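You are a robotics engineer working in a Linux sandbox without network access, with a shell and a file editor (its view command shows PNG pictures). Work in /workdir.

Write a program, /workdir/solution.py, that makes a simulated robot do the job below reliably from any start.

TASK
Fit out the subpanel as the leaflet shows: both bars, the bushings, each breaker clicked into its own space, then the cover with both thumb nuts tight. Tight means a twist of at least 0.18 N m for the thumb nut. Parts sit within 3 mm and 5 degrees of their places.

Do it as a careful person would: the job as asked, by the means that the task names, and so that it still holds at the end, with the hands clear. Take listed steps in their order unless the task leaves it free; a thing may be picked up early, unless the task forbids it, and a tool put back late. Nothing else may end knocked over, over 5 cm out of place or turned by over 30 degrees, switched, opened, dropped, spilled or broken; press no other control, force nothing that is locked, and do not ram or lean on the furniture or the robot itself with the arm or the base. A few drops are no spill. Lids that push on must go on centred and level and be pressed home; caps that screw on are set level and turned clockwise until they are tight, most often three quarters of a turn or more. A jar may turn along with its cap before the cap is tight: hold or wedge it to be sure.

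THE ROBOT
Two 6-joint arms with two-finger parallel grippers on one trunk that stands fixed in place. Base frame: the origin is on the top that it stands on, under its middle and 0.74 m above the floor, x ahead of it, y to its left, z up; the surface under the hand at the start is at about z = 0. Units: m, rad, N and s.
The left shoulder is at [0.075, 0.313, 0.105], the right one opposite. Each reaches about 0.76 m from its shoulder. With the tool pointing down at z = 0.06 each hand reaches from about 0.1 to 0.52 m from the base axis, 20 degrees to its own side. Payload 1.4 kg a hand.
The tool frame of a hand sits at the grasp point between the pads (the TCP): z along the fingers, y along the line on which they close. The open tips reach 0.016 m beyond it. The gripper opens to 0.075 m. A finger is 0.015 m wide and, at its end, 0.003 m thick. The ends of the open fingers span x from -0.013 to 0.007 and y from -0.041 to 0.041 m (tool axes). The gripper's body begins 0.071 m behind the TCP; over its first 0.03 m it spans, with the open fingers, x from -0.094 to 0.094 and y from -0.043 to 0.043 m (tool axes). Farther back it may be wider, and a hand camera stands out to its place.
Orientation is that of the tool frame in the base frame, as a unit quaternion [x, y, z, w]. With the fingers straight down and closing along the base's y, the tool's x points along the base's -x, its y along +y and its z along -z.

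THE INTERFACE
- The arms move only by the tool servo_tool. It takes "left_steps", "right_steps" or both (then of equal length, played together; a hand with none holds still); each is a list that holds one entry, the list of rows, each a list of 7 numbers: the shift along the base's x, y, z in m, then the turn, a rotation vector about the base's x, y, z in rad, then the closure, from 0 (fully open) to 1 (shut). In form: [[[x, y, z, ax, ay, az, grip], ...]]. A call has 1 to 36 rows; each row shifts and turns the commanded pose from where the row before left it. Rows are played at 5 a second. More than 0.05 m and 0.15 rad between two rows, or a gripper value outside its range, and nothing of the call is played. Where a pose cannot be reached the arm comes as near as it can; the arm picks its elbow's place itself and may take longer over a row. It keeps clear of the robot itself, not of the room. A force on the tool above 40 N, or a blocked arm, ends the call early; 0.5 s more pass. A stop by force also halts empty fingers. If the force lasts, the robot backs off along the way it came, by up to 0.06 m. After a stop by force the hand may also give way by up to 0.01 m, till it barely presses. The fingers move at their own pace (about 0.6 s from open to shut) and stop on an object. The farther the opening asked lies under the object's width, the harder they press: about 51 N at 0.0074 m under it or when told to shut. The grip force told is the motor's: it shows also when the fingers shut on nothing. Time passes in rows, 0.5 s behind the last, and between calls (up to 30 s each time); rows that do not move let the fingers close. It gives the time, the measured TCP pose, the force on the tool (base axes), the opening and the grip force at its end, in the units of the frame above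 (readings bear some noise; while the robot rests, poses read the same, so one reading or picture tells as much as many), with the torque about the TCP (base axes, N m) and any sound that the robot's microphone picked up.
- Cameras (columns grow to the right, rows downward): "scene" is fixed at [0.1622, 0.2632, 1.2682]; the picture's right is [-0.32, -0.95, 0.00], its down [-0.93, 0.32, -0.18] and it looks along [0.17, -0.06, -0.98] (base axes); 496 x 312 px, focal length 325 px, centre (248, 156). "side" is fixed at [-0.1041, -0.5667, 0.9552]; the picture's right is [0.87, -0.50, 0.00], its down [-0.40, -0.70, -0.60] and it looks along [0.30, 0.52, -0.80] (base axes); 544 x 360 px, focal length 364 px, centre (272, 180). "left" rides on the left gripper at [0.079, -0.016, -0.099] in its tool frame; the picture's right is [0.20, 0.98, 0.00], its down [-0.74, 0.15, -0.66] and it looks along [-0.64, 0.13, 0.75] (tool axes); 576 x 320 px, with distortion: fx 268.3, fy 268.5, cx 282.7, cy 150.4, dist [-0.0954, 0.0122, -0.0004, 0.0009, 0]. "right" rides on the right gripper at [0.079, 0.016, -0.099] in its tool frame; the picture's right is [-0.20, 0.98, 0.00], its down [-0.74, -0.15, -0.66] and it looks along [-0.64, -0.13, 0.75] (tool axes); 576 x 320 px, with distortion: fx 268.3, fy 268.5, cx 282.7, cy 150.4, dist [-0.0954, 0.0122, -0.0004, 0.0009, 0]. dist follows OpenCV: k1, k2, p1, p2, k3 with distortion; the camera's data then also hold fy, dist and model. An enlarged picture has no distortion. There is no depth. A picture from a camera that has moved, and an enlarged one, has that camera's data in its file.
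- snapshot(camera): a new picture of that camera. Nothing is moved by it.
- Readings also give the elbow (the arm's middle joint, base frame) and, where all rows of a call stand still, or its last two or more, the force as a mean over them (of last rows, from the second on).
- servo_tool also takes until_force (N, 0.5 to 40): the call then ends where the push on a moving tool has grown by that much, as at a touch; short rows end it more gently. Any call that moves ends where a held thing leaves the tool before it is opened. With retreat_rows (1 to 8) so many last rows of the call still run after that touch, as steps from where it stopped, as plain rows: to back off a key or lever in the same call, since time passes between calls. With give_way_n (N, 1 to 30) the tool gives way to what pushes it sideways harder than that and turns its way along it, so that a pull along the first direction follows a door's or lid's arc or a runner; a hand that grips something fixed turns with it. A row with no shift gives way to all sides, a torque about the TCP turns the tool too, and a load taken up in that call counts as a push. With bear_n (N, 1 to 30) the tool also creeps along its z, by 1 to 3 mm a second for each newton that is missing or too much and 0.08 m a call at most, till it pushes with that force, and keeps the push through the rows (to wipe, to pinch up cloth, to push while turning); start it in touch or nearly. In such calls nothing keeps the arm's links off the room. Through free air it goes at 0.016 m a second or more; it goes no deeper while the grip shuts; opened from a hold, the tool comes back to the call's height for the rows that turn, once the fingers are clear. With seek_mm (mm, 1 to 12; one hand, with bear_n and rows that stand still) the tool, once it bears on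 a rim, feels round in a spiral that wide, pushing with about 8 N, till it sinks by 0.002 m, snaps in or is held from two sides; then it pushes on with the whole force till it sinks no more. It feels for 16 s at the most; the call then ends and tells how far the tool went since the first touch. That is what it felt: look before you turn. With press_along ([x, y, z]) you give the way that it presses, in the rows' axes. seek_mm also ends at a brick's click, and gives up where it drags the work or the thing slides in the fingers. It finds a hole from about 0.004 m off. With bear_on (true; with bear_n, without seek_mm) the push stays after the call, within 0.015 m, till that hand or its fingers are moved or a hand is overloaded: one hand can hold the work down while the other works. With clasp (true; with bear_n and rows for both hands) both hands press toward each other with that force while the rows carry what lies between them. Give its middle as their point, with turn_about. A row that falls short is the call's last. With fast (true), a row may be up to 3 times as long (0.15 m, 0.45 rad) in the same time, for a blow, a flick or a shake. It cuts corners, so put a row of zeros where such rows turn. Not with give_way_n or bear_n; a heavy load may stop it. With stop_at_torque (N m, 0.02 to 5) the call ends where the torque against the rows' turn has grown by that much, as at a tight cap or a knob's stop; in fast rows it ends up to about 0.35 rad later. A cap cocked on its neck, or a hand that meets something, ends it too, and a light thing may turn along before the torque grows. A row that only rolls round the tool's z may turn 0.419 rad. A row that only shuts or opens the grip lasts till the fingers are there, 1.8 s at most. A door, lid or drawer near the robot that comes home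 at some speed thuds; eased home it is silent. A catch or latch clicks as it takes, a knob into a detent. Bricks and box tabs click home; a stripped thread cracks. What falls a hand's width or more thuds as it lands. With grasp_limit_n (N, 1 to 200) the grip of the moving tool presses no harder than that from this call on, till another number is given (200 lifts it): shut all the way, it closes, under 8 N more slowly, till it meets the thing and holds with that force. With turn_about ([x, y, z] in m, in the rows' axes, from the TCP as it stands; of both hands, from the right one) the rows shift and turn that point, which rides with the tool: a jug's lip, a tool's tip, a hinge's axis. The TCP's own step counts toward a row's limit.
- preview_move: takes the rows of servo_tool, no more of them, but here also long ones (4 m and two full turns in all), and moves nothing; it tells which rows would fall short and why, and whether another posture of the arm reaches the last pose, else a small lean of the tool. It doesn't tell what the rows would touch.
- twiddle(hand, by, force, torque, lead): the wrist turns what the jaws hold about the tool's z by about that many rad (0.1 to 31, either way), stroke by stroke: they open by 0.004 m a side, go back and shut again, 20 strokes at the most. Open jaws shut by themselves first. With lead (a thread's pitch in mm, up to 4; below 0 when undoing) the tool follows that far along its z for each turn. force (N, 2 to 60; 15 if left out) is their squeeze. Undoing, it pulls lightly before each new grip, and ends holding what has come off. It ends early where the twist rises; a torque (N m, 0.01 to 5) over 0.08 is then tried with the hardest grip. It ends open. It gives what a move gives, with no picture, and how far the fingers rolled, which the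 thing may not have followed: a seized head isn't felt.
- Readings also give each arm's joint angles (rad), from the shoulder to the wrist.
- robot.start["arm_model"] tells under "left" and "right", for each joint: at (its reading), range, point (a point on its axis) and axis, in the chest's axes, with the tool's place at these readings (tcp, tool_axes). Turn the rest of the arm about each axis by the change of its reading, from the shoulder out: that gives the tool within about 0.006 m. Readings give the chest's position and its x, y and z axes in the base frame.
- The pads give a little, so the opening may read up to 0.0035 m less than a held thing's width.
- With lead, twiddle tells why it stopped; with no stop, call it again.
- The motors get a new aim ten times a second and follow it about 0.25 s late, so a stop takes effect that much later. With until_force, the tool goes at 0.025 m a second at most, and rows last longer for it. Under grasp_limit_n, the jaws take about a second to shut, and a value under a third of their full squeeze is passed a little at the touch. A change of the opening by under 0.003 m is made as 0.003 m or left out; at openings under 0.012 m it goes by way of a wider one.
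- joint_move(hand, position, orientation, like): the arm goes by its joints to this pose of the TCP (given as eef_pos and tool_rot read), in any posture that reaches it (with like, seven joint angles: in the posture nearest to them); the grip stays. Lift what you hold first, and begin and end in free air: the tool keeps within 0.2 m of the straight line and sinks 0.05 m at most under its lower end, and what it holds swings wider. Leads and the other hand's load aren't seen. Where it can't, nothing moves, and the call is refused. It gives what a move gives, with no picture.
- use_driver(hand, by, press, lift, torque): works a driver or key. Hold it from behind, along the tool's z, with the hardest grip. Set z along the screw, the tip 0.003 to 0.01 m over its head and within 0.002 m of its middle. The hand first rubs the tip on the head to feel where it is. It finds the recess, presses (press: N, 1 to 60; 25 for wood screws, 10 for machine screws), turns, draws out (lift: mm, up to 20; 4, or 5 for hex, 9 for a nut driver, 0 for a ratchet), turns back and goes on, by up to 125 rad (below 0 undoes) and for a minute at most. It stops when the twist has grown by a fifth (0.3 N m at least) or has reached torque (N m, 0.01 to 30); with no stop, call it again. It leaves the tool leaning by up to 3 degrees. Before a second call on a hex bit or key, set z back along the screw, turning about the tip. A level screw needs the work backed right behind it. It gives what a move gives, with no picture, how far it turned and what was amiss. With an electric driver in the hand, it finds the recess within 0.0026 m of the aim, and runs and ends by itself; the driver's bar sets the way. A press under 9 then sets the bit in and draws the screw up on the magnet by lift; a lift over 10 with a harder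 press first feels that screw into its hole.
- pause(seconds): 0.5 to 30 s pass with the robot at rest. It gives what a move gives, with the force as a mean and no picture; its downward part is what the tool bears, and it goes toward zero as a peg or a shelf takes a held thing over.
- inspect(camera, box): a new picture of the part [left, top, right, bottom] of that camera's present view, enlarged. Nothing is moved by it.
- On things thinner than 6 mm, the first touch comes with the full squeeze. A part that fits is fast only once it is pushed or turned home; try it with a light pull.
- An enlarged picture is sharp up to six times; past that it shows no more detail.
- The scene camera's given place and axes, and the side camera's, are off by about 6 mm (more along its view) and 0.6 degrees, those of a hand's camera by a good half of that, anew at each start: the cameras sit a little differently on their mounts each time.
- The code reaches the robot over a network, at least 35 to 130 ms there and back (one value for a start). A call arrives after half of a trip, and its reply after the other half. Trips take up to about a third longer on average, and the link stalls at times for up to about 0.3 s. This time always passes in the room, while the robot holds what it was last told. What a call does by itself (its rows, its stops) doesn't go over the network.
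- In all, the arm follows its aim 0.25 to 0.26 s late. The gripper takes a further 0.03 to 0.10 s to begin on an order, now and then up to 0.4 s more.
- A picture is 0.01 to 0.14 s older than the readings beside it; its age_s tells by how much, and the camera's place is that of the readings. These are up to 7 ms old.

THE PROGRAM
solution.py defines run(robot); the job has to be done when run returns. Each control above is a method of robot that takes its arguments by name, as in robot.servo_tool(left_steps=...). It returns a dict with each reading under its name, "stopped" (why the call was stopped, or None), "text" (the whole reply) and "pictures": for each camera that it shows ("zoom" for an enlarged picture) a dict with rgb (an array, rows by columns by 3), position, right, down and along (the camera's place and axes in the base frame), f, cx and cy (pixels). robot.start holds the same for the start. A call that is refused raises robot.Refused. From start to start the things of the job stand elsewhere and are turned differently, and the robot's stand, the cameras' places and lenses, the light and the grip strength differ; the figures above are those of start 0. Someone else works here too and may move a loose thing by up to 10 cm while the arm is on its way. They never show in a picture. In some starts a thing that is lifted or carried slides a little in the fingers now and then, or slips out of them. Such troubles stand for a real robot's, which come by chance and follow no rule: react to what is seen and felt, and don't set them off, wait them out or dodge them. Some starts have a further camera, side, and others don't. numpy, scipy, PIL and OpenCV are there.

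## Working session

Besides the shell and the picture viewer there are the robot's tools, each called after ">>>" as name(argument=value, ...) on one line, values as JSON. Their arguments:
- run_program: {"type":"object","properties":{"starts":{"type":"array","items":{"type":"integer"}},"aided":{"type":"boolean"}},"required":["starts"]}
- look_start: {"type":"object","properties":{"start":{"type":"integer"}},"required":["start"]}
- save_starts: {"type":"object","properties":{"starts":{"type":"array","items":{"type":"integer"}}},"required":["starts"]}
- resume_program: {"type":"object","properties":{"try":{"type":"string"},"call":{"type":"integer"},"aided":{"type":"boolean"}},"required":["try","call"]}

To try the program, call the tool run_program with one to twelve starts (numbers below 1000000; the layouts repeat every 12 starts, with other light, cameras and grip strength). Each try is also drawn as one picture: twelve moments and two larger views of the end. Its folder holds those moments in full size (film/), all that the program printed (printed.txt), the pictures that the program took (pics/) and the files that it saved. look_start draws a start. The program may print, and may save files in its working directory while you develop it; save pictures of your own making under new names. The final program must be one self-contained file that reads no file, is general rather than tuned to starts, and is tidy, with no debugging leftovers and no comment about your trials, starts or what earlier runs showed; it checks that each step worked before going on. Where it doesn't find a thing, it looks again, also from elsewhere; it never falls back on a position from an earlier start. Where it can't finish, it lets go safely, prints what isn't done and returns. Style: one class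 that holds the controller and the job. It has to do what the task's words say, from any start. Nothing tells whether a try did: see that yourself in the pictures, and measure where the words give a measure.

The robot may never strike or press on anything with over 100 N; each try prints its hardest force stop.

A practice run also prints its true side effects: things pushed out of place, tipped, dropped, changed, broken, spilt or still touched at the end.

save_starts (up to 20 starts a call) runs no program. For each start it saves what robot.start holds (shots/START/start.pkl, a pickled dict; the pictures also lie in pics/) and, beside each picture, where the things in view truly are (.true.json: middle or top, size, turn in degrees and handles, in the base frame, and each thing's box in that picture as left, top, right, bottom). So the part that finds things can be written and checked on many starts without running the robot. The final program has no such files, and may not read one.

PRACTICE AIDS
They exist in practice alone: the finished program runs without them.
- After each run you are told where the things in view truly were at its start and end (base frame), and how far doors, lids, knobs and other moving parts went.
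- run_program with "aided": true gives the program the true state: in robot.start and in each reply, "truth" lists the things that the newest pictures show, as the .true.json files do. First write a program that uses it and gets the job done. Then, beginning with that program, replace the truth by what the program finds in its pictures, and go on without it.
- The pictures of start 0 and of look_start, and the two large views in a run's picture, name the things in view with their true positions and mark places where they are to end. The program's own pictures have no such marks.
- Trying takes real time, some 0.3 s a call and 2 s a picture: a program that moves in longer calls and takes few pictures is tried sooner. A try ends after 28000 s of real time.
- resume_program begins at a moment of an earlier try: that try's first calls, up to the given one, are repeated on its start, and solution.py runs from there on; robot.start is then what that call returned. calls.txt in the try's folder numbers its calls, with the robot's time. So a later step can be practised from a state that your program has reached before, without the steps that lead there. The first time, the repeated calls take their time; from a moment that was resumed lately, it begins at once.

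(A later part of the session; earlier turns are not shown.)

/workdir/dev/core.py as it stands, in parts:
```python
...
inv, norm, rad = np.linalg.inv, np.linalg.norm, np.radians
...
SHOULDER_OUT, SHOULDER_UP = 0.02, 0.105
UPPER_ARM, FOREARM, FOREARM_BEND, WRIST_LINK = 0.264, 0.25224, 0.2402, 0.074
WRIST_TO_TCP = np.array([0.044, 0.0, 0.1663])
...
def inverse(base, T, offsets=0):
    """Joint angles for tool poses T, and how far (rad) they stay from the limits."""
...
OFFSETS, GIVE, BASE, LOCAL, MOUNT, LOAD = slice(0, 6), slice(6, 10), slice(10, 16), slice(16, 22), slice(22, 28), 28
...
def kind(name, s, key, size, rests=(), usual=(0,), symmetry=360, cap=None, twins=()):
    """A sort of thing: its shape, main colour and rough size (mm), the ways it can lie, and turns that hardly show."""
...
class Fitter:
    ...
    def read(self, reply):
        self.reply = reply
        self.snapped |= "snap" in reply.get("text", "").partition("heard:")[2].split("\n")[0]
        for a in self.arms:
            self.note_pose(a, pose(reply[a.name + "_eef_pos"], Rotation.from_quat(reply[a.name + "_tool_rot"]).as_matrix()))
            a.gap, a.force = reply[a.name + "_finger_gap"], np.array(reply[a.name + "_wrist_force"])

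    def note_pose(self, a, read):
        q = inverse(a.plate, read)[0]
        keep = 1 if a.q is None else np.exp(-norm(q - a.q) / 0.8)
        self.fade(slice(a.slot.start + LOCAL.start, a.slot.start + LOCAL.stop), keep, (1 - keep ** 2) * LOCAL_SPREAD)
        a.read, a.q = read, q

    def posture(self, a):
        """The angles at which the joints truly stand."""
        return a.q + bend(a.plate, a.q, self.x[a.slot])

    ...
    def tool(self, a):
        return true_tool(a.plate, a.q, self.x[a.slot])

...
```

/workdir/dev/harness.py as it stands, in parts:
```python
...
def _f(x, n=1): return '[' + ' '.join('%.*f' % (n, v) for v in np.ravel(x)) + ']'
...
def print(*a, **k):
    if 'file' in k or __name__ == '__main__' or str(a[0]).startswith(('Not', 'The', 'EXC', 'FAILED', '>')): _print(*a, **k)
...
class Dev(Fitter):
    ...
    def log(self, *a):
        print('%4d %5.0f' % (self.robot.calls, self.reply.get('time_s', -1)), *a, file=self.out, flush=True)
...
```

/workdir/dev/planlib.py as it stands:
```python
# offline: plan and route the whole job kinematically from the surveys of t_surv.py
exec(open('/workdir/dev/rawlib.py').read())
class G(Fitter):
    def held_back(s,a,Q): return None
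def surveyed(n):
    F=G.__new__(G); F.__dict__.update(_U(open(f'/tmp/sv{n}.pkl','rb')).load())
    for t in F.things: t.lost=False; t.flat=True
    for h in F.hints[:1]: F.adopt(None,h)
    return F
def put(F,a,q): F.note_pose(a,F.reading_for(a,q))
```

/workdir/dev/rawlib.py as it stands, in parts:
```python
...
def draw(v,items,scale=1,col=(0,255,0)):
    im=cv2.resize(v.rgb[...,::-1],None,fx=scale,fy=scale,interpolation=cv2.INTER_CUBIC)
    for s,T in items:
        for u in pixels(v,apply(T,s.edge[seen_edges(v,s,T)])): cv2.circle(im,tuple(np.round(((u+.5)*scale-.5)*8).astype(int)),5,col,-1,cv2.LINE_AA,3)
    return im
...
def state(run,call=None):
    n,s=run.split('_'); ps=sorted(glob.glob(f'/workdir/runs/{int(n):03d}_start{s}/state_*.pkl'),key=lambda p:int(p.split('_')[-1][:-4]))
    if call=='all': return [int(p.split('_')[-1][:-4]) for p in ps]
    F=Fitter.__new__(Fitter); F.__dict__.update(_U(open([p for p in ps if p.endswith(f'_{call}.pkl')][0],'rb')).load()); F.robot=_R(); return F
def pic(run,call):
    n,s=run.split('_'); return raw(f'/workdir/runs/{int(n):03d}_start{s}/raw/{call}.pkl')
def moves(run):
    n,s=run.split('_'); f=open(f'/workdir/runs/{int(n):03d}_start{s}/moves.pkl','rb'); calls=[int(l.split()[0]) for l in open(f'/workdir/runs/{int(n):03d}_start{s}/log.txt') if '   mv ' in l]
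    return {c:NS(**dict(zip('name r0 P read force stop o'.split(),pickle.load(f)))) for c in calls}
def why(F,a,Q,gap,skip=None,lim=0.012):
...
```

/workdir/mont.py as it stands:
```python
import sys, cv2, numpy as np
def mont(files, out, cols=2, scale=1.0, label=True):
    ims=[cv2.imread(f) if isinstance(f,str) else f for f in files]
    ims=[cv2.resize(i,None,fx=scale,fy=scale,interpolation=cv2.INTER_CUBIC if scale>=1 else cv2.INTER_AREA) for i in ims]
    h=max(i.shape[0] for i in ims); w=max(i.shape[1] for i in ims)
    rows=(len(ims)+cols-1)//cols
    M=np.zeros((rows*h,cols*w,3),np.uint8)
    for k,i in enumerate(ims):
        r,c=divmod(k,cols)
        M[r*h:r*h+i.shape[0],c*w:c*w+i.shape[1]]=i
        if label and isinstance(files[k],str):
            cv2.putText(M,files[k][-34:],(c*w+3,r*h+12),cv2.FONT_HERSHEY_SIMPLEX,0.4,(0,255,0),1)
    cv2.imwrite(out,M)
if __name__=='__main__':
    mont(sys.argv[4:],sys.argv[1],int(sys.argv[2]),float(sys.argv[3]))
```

```bash
cd /workdir; sed -n 95,182p src/a_base.py; grep -n "^ *\(157\|160\|174\|178\|193\|208\|224\|240\) " runs/059_start328/calls.txt | cut -c1-200; ls runs/059_start328 | head -30 | tr '\n' ' '
```

```text
    return np.diag(np.array(sizes) * np.repeat([MM, rad(1)], 3)) ** 2


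# ---------------------------------------------------------------- the arm

SHOULDER_OUT, SHOULDER_UP = 0.02, 0.105
UPPER_ARM, FOREARM, FOREARM_BEND, WRIST_LINK = 0.264, 0.25224, 0.2402, 0.074
WRIST_TO_TCP = np.array([0.044, 0.0, 0.1663])
JOINT_LOW = np.array([-2.58, -1.536, 0.035, -1.536, -1.536, -2.059])
JOINT_HIGH = np.array([2.58, 2.059, 3.054, 1.536, 1.536, 2.059])
DOWN, RAISED, PARKED = ry(180), (-0.2, 1.5, 1.3), (2.2, 0.4, 0.92, 1.3)


def links(base, q):
    """Frames of the six links for joint angles q (..., 6); the last one is the tool."""
    q = np.asarray(q, float)
    steps = ((2, q[..., 0], (0, 0, 0)),
             (1, q[..., 1], (SHOULDER_OUT, 0, SHOULDER_UP)),
             (1, q[..., 2] - FOREARM_BEND, (0, 0, UPPER_ARM)),
             (1, q[..., 3] + FOREARM_BEND, (0, 0, FOREARM)),
             (0, q[..., 4], (0, 0, WRIST_LINK)),
             (2, q[..., 5], (0, 0, 0)))
    frames, T = [], base
    for axis, angle, offset in steps:
        T = T @ pose(offset) @ turn(axis, angle)
        frames.append(T)
    return frames + [T @ pose(WRIST_TO_TCP)]


def forward(base, q):
    return links(base, q)[-1]


def upper_limits(elbow):
    """The wrist bends down the less, the straighter the elbow is."""
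    return JOINT_HIGH - np.multiply.outer(0.07 / (np.maximum(elbow, 0.45) - 0.1), np.eye(6)[3])


def inverse(base, T, offsets=0):
    """Joint angles for tool poses T, and how far (rad) they stay from the limits."""
    T = inv(base) @ T
    R = T[..., :3, :3]
    x, y, z = np.moveaxis(T[..., :3, 3] - R @ WRIST_TO_TCP, -1, 0)
    q1 = np.arctan2(y, x)
    c, s = np.cos(q1), np.sin(q1)
    across = c[..., None] * R[..., 1, :] - s[..., None] * R[..., 0, :]
    pitch = np.arctan2(c * R[..., 0, 2] + s * R[..., 1, 2], R[..., 2, 2]) % (2 * np.pi)
    out = np.hypot(x, y) - SHOULDER_OUT - WRIST_LINK * np.sin(pitch)
    up = z - SHOULDER_UP - WRIST_LINK * np.cos(pitch)
    cosine = (out ** 2 + up ** 2 - UPPER_ARM ** 2 - FOREARM ** 2) / (2 * UPPER_ARM * FOREARM)
    elbow = np.arccos(np.clip(cosine, -1, 1))
    q2 = np.arctan2(out, up) - np.arctan2(FOREARM * np.sin(elbow), UPPER_ARM + FOREARM * np.cos(elbow))
    q3 = elbow + FOREARM_BEND
    q = np.stack([q1, q2, q3, pitch - q2 - q3, -np.arcsin(np.clip(across[..., 2], -1, 1)),
                  np.arctan2(across[..., 0], across[..., 1])], -1)
    margin = np.minimum(q - offsets - JOINT_LOW, upper_limits(q3) - q + offsets).min(-1)
    return q, np.minimum(margin, (0.97 - cosine) * 2)


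# What is learnt about an arm: its joints' offsets and give, its base's error, the error that is left, the camera's seat, the load.
OFFSETS, GIVE, BASE, LOCAL, MOUNT, LOAD = slice(0, 6), slice(6, 10), slice(10, 16), slice(16, 22), slice(22, 28), 28
LOCAL_SPREAD = spread(0.6, 0.6, 0.6, 0.25, 0.25, 0.25)
ARM_GUESS = np.r_[np.zeros(6), rad([0.06, 0.14, 0.35, 0.5]), 0, 0, 0, 0, rad(-0.9), np.zeros(14)]
ARM_DOUBT = np.diag(np.r_[rad([1.0, 1.0, 1.0, 3.0, 1.6, 1.6, 0.04, 0.07, 0.2, 0.2]) ** 2, np.diag(spread(20, 15, 10, 0.6, 0.7, 0.2)),
                          np.diag(LOCAL_SPREAD), np.diag(spread(3, 3, 6, 0.3, 0.3, 0.3)), 0])


def bend(base, q, learnt):
    """How far (rad) the joints truly stand from their readings."""
    frames = links(base, q)
    at = [T[..., :3, 3] for T in frames]
    masses = [(1, (at[1] + at[2]) / 2, 1.2), (2, (at[2] + at[3]) / 2, 1.0), (3, at[4], 0.5),
              (4, at[5] + 0.066 * frames[5][..., :3, 2], 0.9), (4, at[6], learnt[LOAD])]
    angles = np.zeros(np.shape(q)) + learnt[OFFSETS]
    for joint, axis, give in zip((1, 2, 3, 4), (1, 1, 1, 0), learnt[GIVE]):
        arm = sum(mass * (centre - at[joint]) for link, centre, mass in masses if link >= joint)
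        angles[..., joint] += give * 9.8 * (arm[..., 0] * frames[joint][..., 1, axis] - arm[..., 1] * frames[joint][..., 0, axis])
    return angles


def true_tool(base, q, learnt):
    """Where the tool truly is when the joints read q."""
    return forward(base @ twist(learnt[BASE]), q + bend(base, q, learnt)) @ twist(learnt[LOCAL])


def rates(function, x):
    """How the values of a function change with each of its arguments."""
    return np.array([function(x + step) - function(x) for step in 1e-5 * np.eye(len(x))]).T / 1e-5
157:157 255.9 s servo_tool
160:160 259.4 s servo_tool
174:174 283.9 s servo_tool
178:178 288.6 s servo_tool
193:193 312.5 s servo_tool
208:208 347.6 s servo_tool
224:224 372.8 s servo_tool
240:240 398.2 s servo_tool
calls.txt film film.png log.txt moves.pkl ov pics printed.txt raw solution.py state_1086.pkl state_1161.pkl state_1194.pkl state_1231.pkl state_1285.pkl state_1340.pkl state_1394.pkl state_143.pkl state_1446.pkl state_1496.pkl state_1573.pkl state_1645.pkl state_1683.pkl state_1792.pkl state_1897.pkl state_1899.pkl state_98.pkl 
```

```bash
cd /workdir/runs; awk '$1+0>=204 && $1+0<=253' 059_start328/log.txt | grep -E " mv |obs (grba|co|bo)|TEXT|HELD" | cut -c1-150 | head -50; grep CAL 059_start328/log.txt | cut -c1-220; cat ../dev/rawlib.py | head -30
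```

```text
 204   321   obs bo T True n2631 m0.83 s0 [-0.3 0.0 1.7][-0.1 -0.0 -0.0]  
 204   321   obs co T True n1037 m0.79 s0 [-0.1 -0.2 0.3][0.0 0.0 -0.1] j2.11 sh1.00 true-err [-0 2 -0] tilt 3
 204   321   obs grba T True n401 m0.86 s0 [-0.3 0.0 -0.2][-0.1 0.0 -0.2] j2.03 sh0.92 true-err [0 2 1] tilt 0
 205   326   mv r 1 [-172.0 -639.6 231.3] miss [0.0 0.0 0.0][-0.0 0.0 0.0] F [1 -1 0] gap 31.0    stops so far: 2, the hardest at 44 N
 208   348   mv r 94 [566.7 -22.5 71.5] miss [2.9 0.3 3.4][0.0 -1.0 0.3] F [-3 -2 0] gap 31.0    stops so far: 2, the hardest at 44 N
 209   348   obs grba T False n311 m0.19 s45 [15.7 -16.9 15.1][0.3 -1.2 2.2] j0.51 sh0.63 true-err [0 2 1] tilt 0
 209   348   obs co T None n179 m0.03 s0 [0.6 -0.0 0.5][0.0 -0.1 -0.0] j0.50 sh0.30 true-err [-0 2 -0] tilt 3
 210   350   mv r 3 [554.4 -30.1 75.7] miss [-11.2 -6.3 -25.6][-2.5 4.5 -0.5] F [4 3 0] gap 31.0   stopped in row 3 (right hand): the force on the too
 212   359   mv r 40 [-169.3 -636.8 232.2] miss [3.1 3.0 4.1][-0.3 1.1 -0.8] F [-2 -2 2] gap 31.0    stops so far: 3, the hardest at 44 N
 221   359   obs bo T True n2631 m0.83 s0 [-0.3 0.0 1.6][-0.1 -0.0 -0.0]  
 221   359   obs co T True n1037 m0.79 s0 [-0.1 -0.2 0.3][0.0 0.0 -0.1] j2.11 sh1.00 true-err [-0 2 -0] tilt 3
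 221   359   obs grba T True n403 m0.86 s0 [-0.2 0.0 -0.2][-0.1 0.0 -0.1] j2.04 sh0.92 true-err [0 2 1] tilt 0
 222   363   mv l 1 [-180.1 649.1 227.1] miss [-0.1 0.0 -0.1][0.0 -0.0 0.0] F [-0 -0 1] gap 36.2    stops so far: 3, the hardest at 44 N
 224   373   mv l 41 [547.5 -40.5 62.3] miss [-2.7 2.5 -7.6][1.0 1.1 0.0] F [5 -3 1] gap 36.2    stops so far: 3, the hardest at 44 N
 224   373   TEXT [-0.466 1.050 0.623 1.056 0.318 -1.755] [0.466 1.051 0.000 0.621 1.056 1.253 1.756] ["left joints allow a turn about the tool's z of
 225   373   obs grba T False n351 m0.43 s2 [0.7 -1.5 0.5][-0.3 -0.4 -0.3] j0.30 sh0.72 true-err [0 2 1] tilt 0
 225   373   obs co T None n292 m0.59 s25 [-3.8 0.8 -1.3][-1.2 -0.0 0.4] j1.65 sh0.31 true-err [-0 2 -0] tilt 3
 226   375   mv l 3 [551.7 -43.4 104.6] miss [2.9 -1.9 7.9][-0.6 -1.3 -0.3] F [-3 2 -0] gap 36.2    stops so far: 3, the hardest at 44 N
 226   375   TEXT [-0.466 1.074 0.426 1.171 0.319 -1.762] [0.466 1.068 0.000 0.440 1.162 1.251 1.763] ["left joints allow a turn about the tool's z of
 228   384   mv l 39 [-180.0 651.1 222.3] miss [-1.4 1.6 -3.9][-0.2 -0.1 0.5] F [-0 1 -2] gap 36.2    stops so far: 3, the hardest at 44 N
 237   384   obs bo T True n2631 m0.83 s0 [-0.3 0.0 1.6][-0.1 -0.0 -0.0]  
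 237   384   obs co T True n1037 m0.79 s0 [-0.0 -0.2 0.2][0.0 0.0 -0.1] j2.11 sh1.00 true-err [-0 2 -0] tilt 3
 237   384   obs grba T True n403 m0.85 s0 [-0.0 -0.0 -0.1][-0.1 0.0 -0.0] j2.04 sh0.92 true-err [-0 2 1] tilt 0
 238   389   mv l 1 [-180.0 650.6 222.1] miss [0.0 -0.5 -0.1][-0.0 0.1 0.2] F [-1 2 1] gap 29.1    stops so far: 3, the hardest at 44 N
 240   398   mv l 41 [563.6 -16.1 67.5] miss [-0.8 -0.5 -0.8][0.5 0.3 -0.3] F [4 -2 1] gap 29.1    stops so far: 3, the hardest at 44 N
 241   398   obs grba T True n380 m0.82 s19 [-5.0 1.6 -4.5][0.1 0.7 0.2] j1.96 sh0.91 true-err [-3 3 1] tilt 0
 241   398   obs co T True n258 m0.75 s5 [-1.4 0.9 -0.5][-0.3 0.4 -0.1] j1.97 sh0.38 true-err [-1 2 0] tilt 3
 242   398   obs grba T False n366 m0.14 s0 [0.2 0.4 -0.1][-0.0 0.0 -0.1]  true-err [-2 2 1] tilt 0
 243   400   mv l 3 [571.2 -19.3 42.6] miss [0.8 0.6 -2.5][0.2 0.2 0.3] F [4 -4 0] gap 29.1  {'until_force': 22}  stops so far: 3, the hardest at 44 N
 244   401   mv l 1 [571.6 -20.6 44.8] miss [1.0 -0.7 -0.3][0.1 -0.2 0.1] F [-0 0 -1] gap 29.1  {'until_force': 22}  stops so far: 3, the hardest at 4
 245   403   mv l 2 [576.0 -22.6 30.7] miss [-0.5 0.5 1.7][-0.0 -0.2 0.1] F [5 -3 0] gap 29.1  {'until_force': 20}  stops so far: 3, the hardest at 44
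 246   403   mv l 1 [578.0 -23.9 31.8] miss [1.4 -0.7 2.9][-0.6 -0.5 -0.0] F [-5 2 -1] gap 29.1  {'until_force': 20}  stops so far: 3, the hardest at 
 247   404   mv l 1 [580.4 -27.3 25.9] miss [1.4 -3.0 3.0][-0.7 -0.4 -0.2] F [3 -2 4] gap 29.1    stops so far: 3, the hardest at 44 N
 248   405   mv l 1 [581.1 -26.8 24.8] miss [2.2 -2.5 1.9][-0.6 -0.6 -0.1] F [-4 3 2] gap 29.1    stops so far: 3, the hardest at 44 N
 249   406   mv l 1 [576.7 -23.1 20.2] miss [-4.3 3.6 -5.0][0.6 1.4 0.1] F [-5 3 -1] gap 0.0    stops so far: 3, the hardest at 44 N
 250   407   mv l 1 [581.2 -25.5 24.0] miss [4.4 -2.3 4.1][-0.4 -1.2 0.2] F [-3 1 -0] gap 28.8    stops so far: 3, the hardest at 44 N
 251   408   mv l 4 [558.7 -12.9 60.9] miss [-4.7 3.4 -8.6][1.2 1.5 -0.2] F [5 -3 1] gap 29.1    stops so far: 3, the hardest at 44 N
 251   408   TEXT [-0.499 0.962 0.729 1.000 0.004 -1.606] [0.499 0.962 0.000 0.730 1.000 1.567 1.609] ["left joints allow a turn about the tool's z of
 252   409   mv l 1 [562.7 -14.4 69.8] miss [-0.9 2.2 0.7][0.2 0.0 0.0] F [4 -2 1] gap 29.1    stops so far: 3, the hardest at 44 N
 253   410   mv l 3 [566.2 -17.4 106.4] miss [3.6 -2.9 7.1][-0.7 -1.1 -0.1] F [-3 3 -0] gap 29.1    stops so far: 3, the hardest at 44 N
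 253   410   TEXT [-0.498 1.037 0.421 1.179 0.005 -1.609] [0.499 1.028 0.000 0.440 1.169 1.567 1.609] ["left joints allow a turn about the tool's z of
1899  2941 CAL left [-0.61 0.03 -0.44 3.96 -0.70 0.18 0.05 0.13 0.28 0.40] [18.6 6.8 -2.9][0.1 -0.9 -0.0] [-3.3 -2.4 -3.7][0.2 -0.4 0.0]
1899  2941 CAL right [-0.12 0.51 0.49 4.23 0.80 -6.19 0.05 0.10 0.37 0.64] [23.8 10.6 -3.0][0.3 -1.4 -0.0] [2.6 0.9 3.9][0.1 -0.2 0.1]
1899  2941 CAL scene [-1.1 0.0 0.9][0.3 0.5 0.7] box [245.5 -296.4 0.2][-0.0 -0.1 -0.0]
import sys,glob; sys.path.insert(0,'/workdir'); sys.path.insert(0,'/workdir/dev')
exec(open('/workdir/dev/core.py').read()); exec(open('/workdir/dev/harness.py').read())
import mont
def raw(path):
    d=_U(open(path,'rb')).load(); v=view(dict(rgb=cv2.imdecode(d['jpg'],1),f=d['f'],cx=d['c'][0]+.5,cy=d['c'][1]+.5),d['T']); v.blind=cv2.imdecode(d['blind'],0); v.d=NS(**d); return v
def draw(v,items,scale=1,col=(0,255,0)):
    im=cv2.resize(v.rgb[...,::-1],None,fx=scale,fy=scale,interpolation=cv2.INTER_CUBIC)
    for s,T in items:
        for u in pixels(v,apply(T,s.edge[seen_edges(v,s,T)])): cv2.circle(im,tuple(np.round(((u+.5)*scale-.5)*8).astype(int)),5,col,-1,cv2.LINE_AA,3)
    return im
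class _R:
    Refused=KeyError; truth=None; calls=0
def state(run,call=None):
    n,s=run.split('_'); ps=sorted(glob.glob(f'/workdir/runs/{int(n):03d}_start{s}/state_*.pkl'),key=lambda p:int(p.split('_')[-1][:-4]))
    if call=='all': return [int(p.split('_')[-1][:-4]) for p in ps]
    F=Fitter.__new__(Fitter); F.__dict__.update(_U(open([p for p in ps if p.endswith(f'_{call}.pkl')][0],'rb')).load()); F.robot=_R(); return F
def pic(run,call):
    n,s=run.split('_'); return raw(f'/workdir/runs/{int(n):03d}_start{s}/raw/{call}.pkl')
def moves(run):
    n,s=run.split('_'); f=open(f'/workdir/runs/{int(n):03d}_start{s}/moves.pkl','rb'); calls=[int(l.split()[0]) for l in open(f'/workdir/runs/{int(n):03d}_start{s}/log.txt') if '   mv ' in l]
    return {c:NS(**dict(zip('name r0 P read force stop o'.split(),pickle.load(f)))) for c in calls}
def why(F,a,Q,gap,skip=None,lim=0.012):
    frames,b=links(a.base,Q),F.other(a); local,needs=hand_points(a.name,gap); points,bodies=apply(frames[6],local),capsules(frames); o={'leeway':F.leeway(a,Q,gap,F.parking(b))}
    if a.held and a.held is not skip:
        skin=apply(a.held.T,a.held.kind.skin); S=apply(frames[6],skin); points,needs=np.concatenate([points,S],1),np.r_[needs,0.02*norm(skin,axis=1)]
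    o['table']=3*(points[...,2]-needs).min(1); o['slats']=(F.over_slats(points)-needs).min(1)
    for i,(s,T,e) in enumerate(F.obstacles(skip)):
        nm=next((k.name for k in KINDS.values() if k.shape is s),'foot')+str(i); o[nm]=clearance([(s,T,e)],points,needs,0.025)
        if o[nm][0]<lim: d=clearance([(s,T,e)],points[0][:,None],np.zeros(1),0.03); j=d.argmin(); print('   ',nm,'nearest tool point',_f(apply(inv(frames[6][0]),points[0,j])/MM,0),'at %.1f'%(d[j]/MM),'in thing',_f(apply(inv(T),points[0,j])/MM,0))
    return {k:_f(v/MM) for k,v in o.items() if v.min()<lim}
```

```bash
cd /workdir/dev; export OMP_NUM_THREADS=1 OPENBLAS_NUM_THREADS=1; python3 - <<'E'
exec(open('/workdir/dev/planlib.py').read())
F=state('59_328',143); M=moves('59_328')
for c in (157,159,160,174,178,193,208,210,224,240):
    m=M[c]; a=[a for a in F.arms if a.name==m.name][0]; q,mg=inverse(a.plate,m.read); F.note_pose(a,m.read)
    print(c,m.name,_f(q,2),'goal',_f(inverse(a.plate,m.P[-1])[0],2),why(F,a,F.posture(a)[None],0.03,lim=0.025))
lf=[t for t in F.things if t.kind.name=='leaflet'][0]
ims=[]
for c in (209,158,179):
    v=pic('59_328',c); ims.append(draw(v,[(k.shape,T) for k,T,_,_ in v.d.things],1.3))
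v=pic('59_328',204); ims.append(draw(v,[(lf.kind.shape,lf.T)],1.3)[:416,500:1248])
mont.mont(ims,'/workdir/v/a.png',2,1.0)
E
```

```text
    leaflet0 nearest tool point [10 -48 -88] at 15.7 in thing [-35 241 146]
157 right [0.56 1.03 0.52 0.96 -0.04 -0.16] goal [0.56 1.01 0.56 0.96 -0.03 -0.15] {'leaflet0': '[10.7]'}
    leaflet0 nearest tool point [10 -48 -88] at 14.4 in thing [-41 238 169]
159 right [0.56 0.99 0.51 0.99 -0.03 -0.16] goal [0.56 1.00 0.47 1.00 -0.04 -0.16] {'leaflet0': '[9.3]'}
    leaflet0 nearest tool point [10 -48 -62] at 15.6 in thing [-36 241 171]
160 right [0.56 0.95 0.50 1.04 -0.03 -0.16] goal [-2.21 0.39 0.90 1.22 -0.01 0.09] {'leaflet0': '[11.5]'}
    leaflet0 nearest tool point [7 -15 8] at -1.1 in thing [-45 224 70]
174 left [-0.48 1.09 0.54 1.09 0.37 -1.76] goal [-0.48 1.09 0.55 1.09 0.38 -1.76] {'leaflet0': '[-2.0]'}
    leaflet0 nearest tool point [-7 -15 16] at 30.0 in thing [-2 272 55]
178 left [-0.38 1.01 0.76 0.92 0.46 -1.87] goal [-0.38 1.00 0.77 0.89 0.46 -1.87] {'leaflet0': '[11.2]'}
193 left [-0.31 1.05 0.43 1.25 0.08 -1.60] goal [-0.52 0.98 0.68 1.02 0.09 -1.74] {}
    leaflet0 nearest tool point [10 -48 -88] at 15.3 in thing [-31 240 167]
208 right [0.60 1.05 0.49 1.10 0.17 -0.54] goal [0.60 1.06 0.47 1.12 0.17 -0.53] {'leaflet0': '[10.2]'}
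    leaflet0 nearest tool point [10 -48 -79] at 11.0 in thing [-37 236 163]
210 right [0.60 1.03 0.49 1.16 0.17 -0.54] goal [0.60 1.00 0.47 1.12 0.17 -0.55] {'leaflet0': '[6.2]'}
    leaflet0 nearest tool point [5 -18 16] at 14.3 in thing [-32 238 55]
224 left [-0.47 1.05 0.62 1.06 0.32 -1.76] goal [-0.47 1.04 0.62 1.04 0.32 -1.76] {'leaflet0': '[13.4]'}
    leaflet0 nearest tool point [-7 -15 16] at 30.0 in thing [-9 274 59]
240 left [-0.50 1.01 0.62 1.05 0.00 -1.60] goal [-0.50 0.99 0.65 1.02 0.01 -1.60] {'leaflet0': '[25.0]'}
```

View /workdir/v/a.png

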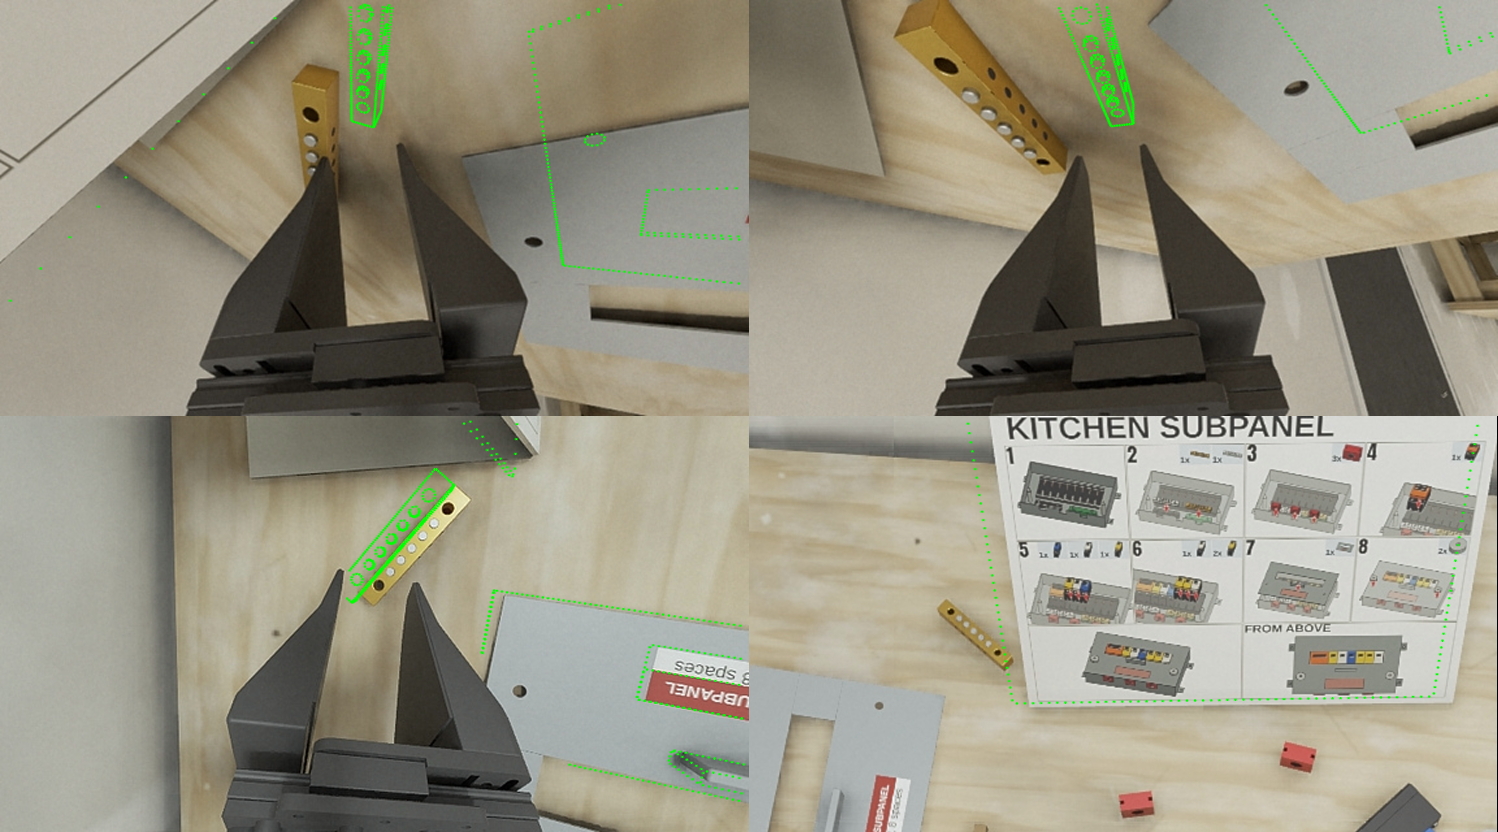

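```bash
cd /workdir/dev; export OMP_NUM_THREADS=1 OPENBLAS_NUM_THREADS=1; cat > t_far.py <<'E'
exec(open('/workdir/dev/planlib.py').read())
import re
def stretch(base,T):
    T=inv(base)@T; R=T[:3,:3]; x,y,z=T[:3,3]-R@WRIST_TO_TCP; q1=np.arctan2(y,x); c,s=np.cos(q1),np.sin(q1)
    p=np.arctan2(c*R[0,2]+s*R[1,2],R[2,2]); return np.hypot(np.hypot(x,y)-SHOULDER_OUT-WRIST_LINK*np.sin(p),z-SHOULDER_UP-WRIST_LINK*np.cos(p))
rows=[]
for d in sorted(glob.glob('/workdir/runs/05[3-9]_*')):
    n,s=d.split('/')[-1].split('_start'); run=f'{int(n)}_{s}'
    try: cs=state(run,'all'); F=state(run,cs[0]); M=moves(run)
    except Exception as e: continue
    last=None; fresh=False
    for l in open(d+'/log.txt'):
        w=l.split()
        if len(w)<4 or not w[0].isdigit(): continue
        if w[2]=='mv': last=M.get(int(w[0])); big=int(w[4])>4
        if w[2]=='PIC': fresh=last is not None and w[3]==last.name and int(w[0])>cs[0]; 
        if w[2]=='obs' and fresh and w[4]=='T' and w[5]!='None':
            fresh=False; a=[a for a in F.arms if a.name==last.name][0]; F.note_pose(a,last.read); F.x[a.slot][LOAD]=0
            off=[float(x) for x in re.findall(r'\[([^\]]*)\]',l)[0].split()]
            rows.append((run,int(w[0]),a.q[2],stretch(a.plate,last.read),stretch(a.plate,F.tool(a)),w[5]=='True',float(w[8][1:]),norm(off),w[3])); last=None
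pickle.dump(rows,open('/tmp/far.pkl','wb'))
R=np.array([r[2:8] for r in rows],float)
for lo,hi in zip([0,.40,.45,.47,.48,.49,.50,.505,.51,.515,.52,.53],[.40,.45,.47,.48,.49,.50,.505,.51,.515,.52,.53,.6]):
    i=(R[:,2]>=lo)&(R[:,2]<hi)
    if i.any(): print('true r %.3f n %4d q3 %.2f seen %.2f surprise med %.0f p90 %.0f off med %.1f p90 %.1f'%(lo,i.sum(),np.median(R[i,0]),R[i,3].mean(),np.median(R[i,4]),np.percentile(R[i,4],90),np.median(R[i,5]),np.percentile(R[i,5],90)))
for r in sorted(rows,key=lambda r:-r[4])[:32]: print(r[0],r[1],'q3 %.2f read %.3f true %.3f %s s%.0f off %.1f %s'%r[2:])
E
python3 t_far.py
```

```text
true r 0.000 n 1044 q3 2.01 seen 0.99 surprise med 1 p90 3 off med 0.7 p90 1.7
true r 0.400 n  275 q3 1.47 seen 1.00 surprise med 1 p90 2 off med 0.9 p90 1.9
true r 0.450 n  143 q3 1.22 seen 1.00 surprise med 1 p90 9 off med 1.2 p90 11.7
true r 0.470 n   87 q3 1.11 seen 1.00 surprise med 1 p90 11 off med 1.1 p90 19.7
true r 0.480 n   63 q3 0.99 seen 0.98 surprise med 1 p90 11 off med 1.5 p90 19.3
true r 0.490 n   60 q3 0.89 seen 0.97 surprise med 1 p90 10 off med 1.5 p90 18.5
true r 0.500 n   24 q3 0.81 seen 1.00 surprise med 1 p90 11 off med 1.5 p90 14.5
true r 0.505 n    8 q3 0.73 seen 0.88 surprise med 2 p90 5 off med 1.5 p90 4.0
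true r 0.510 n    9 q3 0.67 seen 0.89 surprise med 1 p90 2 off med 1.7 p90 2.9
true r 0.515 n    7 q3 0.64 seen 0.86 surprise med 1 p90 9 off med 1.7 p90 4.1
true r 0.520 n    4 q3 0.53 seen 0.50 surprise med 14 p90 39 off med 4.9 p90 21.7
59_328 209 q3 0.49 read 0.512 true 0.530 False s45 off 27.6 grba
59_328 158 q3 0.52 read 0.511 true 0.529 False s0 off 0.2 grba
59_333 102 q3 0.61 read 0.507 true 0.522 True s1 off 1.8 grba
59_328 175 q3 0.54 read 0.511 true 0.520 True s26 off 8.1 grba
59_331 112 q3 0.67 read 0.504 true 0.519 True s0 off 1.7 bo
59_331 280 q3 0.68 read 0.504 true 0.518 True s2 off 2.0 bu
57_310 305 q3 0.64 read 0.506 true 0.518 True s1 off 1.7 neba
57_310 309 q3 0.64 read 0.506 true 0.518 True s1 off 0.9 neba
57_300 154 q3 0.64 read 0.506 true 0.517 True s1 off 2.3 bo
59_328 225 q3 0.62 read 0.507 true 0.517 False s2 off 1.7 grba
59_328 241 q3 0.62 read 0.507 true 0.516 True s19 off 6.9 grba
58_315 146 q3 0.67 read 0.504 true 0.515 True s2 off 2.2 grba
59_328 931 q3 0.76 read 0.499 true 0.514 True s3 off 2.9 grba
57_308 261 q3 0.65 read 0.505 true 0.514 True s1 off 1.4 bu
57_308 137 q3 0.68 read 0.504 true 0.512 True s1 off 2.1 grba
58_323 100 q3 0.50 read 0.512 true 0.512 True s1 off 1.6 grba
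59_333 65 q3 0.73 read 0.501 true 0.512 True s1 off 3.1 neba
57_310 291 q3 0.75 read 0.500 true 0.511 False s0 off 0.5 neba
59_332 246 q3 0.64 read 0.506 true 0.511 True s1 off 1.7 bu
58_323 228 q3 0.52 read 0.511 true 0.511 True s0 off 0.7 bu
59_328 179 q3 0.76 read 0.499 true 0.510 False s2 off 0.9 grba
59_332 123 q3 0.69 read 0.503 true 0.509 True s1 off 2.0 grba
59_328 1007 q3 0.83 read 0.494 true 0.508 True s2 off 2.5 grba
59_333 204 q3 0.50 read 0.512 true 0.508 True s1 off 1.1 bo
57_300 680 q3 0.67 read 0.504 true 0.506 True s0 off 0.4 bo
58_322 267 q3 0.68 read 0.504 true 0.506 True s7 off 2.5 bo
57_304 153 q3 0.88 read 0.490 true 0.506 True s4 off 7.5 grba
57_300 699 q3 0.76 read 0.499 true 0.505 True s0 off 0.3 yebr
57_300 771 q3 0.68 read 0.504 true 0.504 True s1 off 1.1 bo
58_315 327 q3 0.72 read 0.501 true 0.504 True s1 off 2.2 orbr
59_328 1075 q3 0.83 read 0.494 true 0.504 True s2 off 2.2 grba
57_305 849 q3 0.81 read 0.495 true 0.503 True s6 off 3.1 whbr
```

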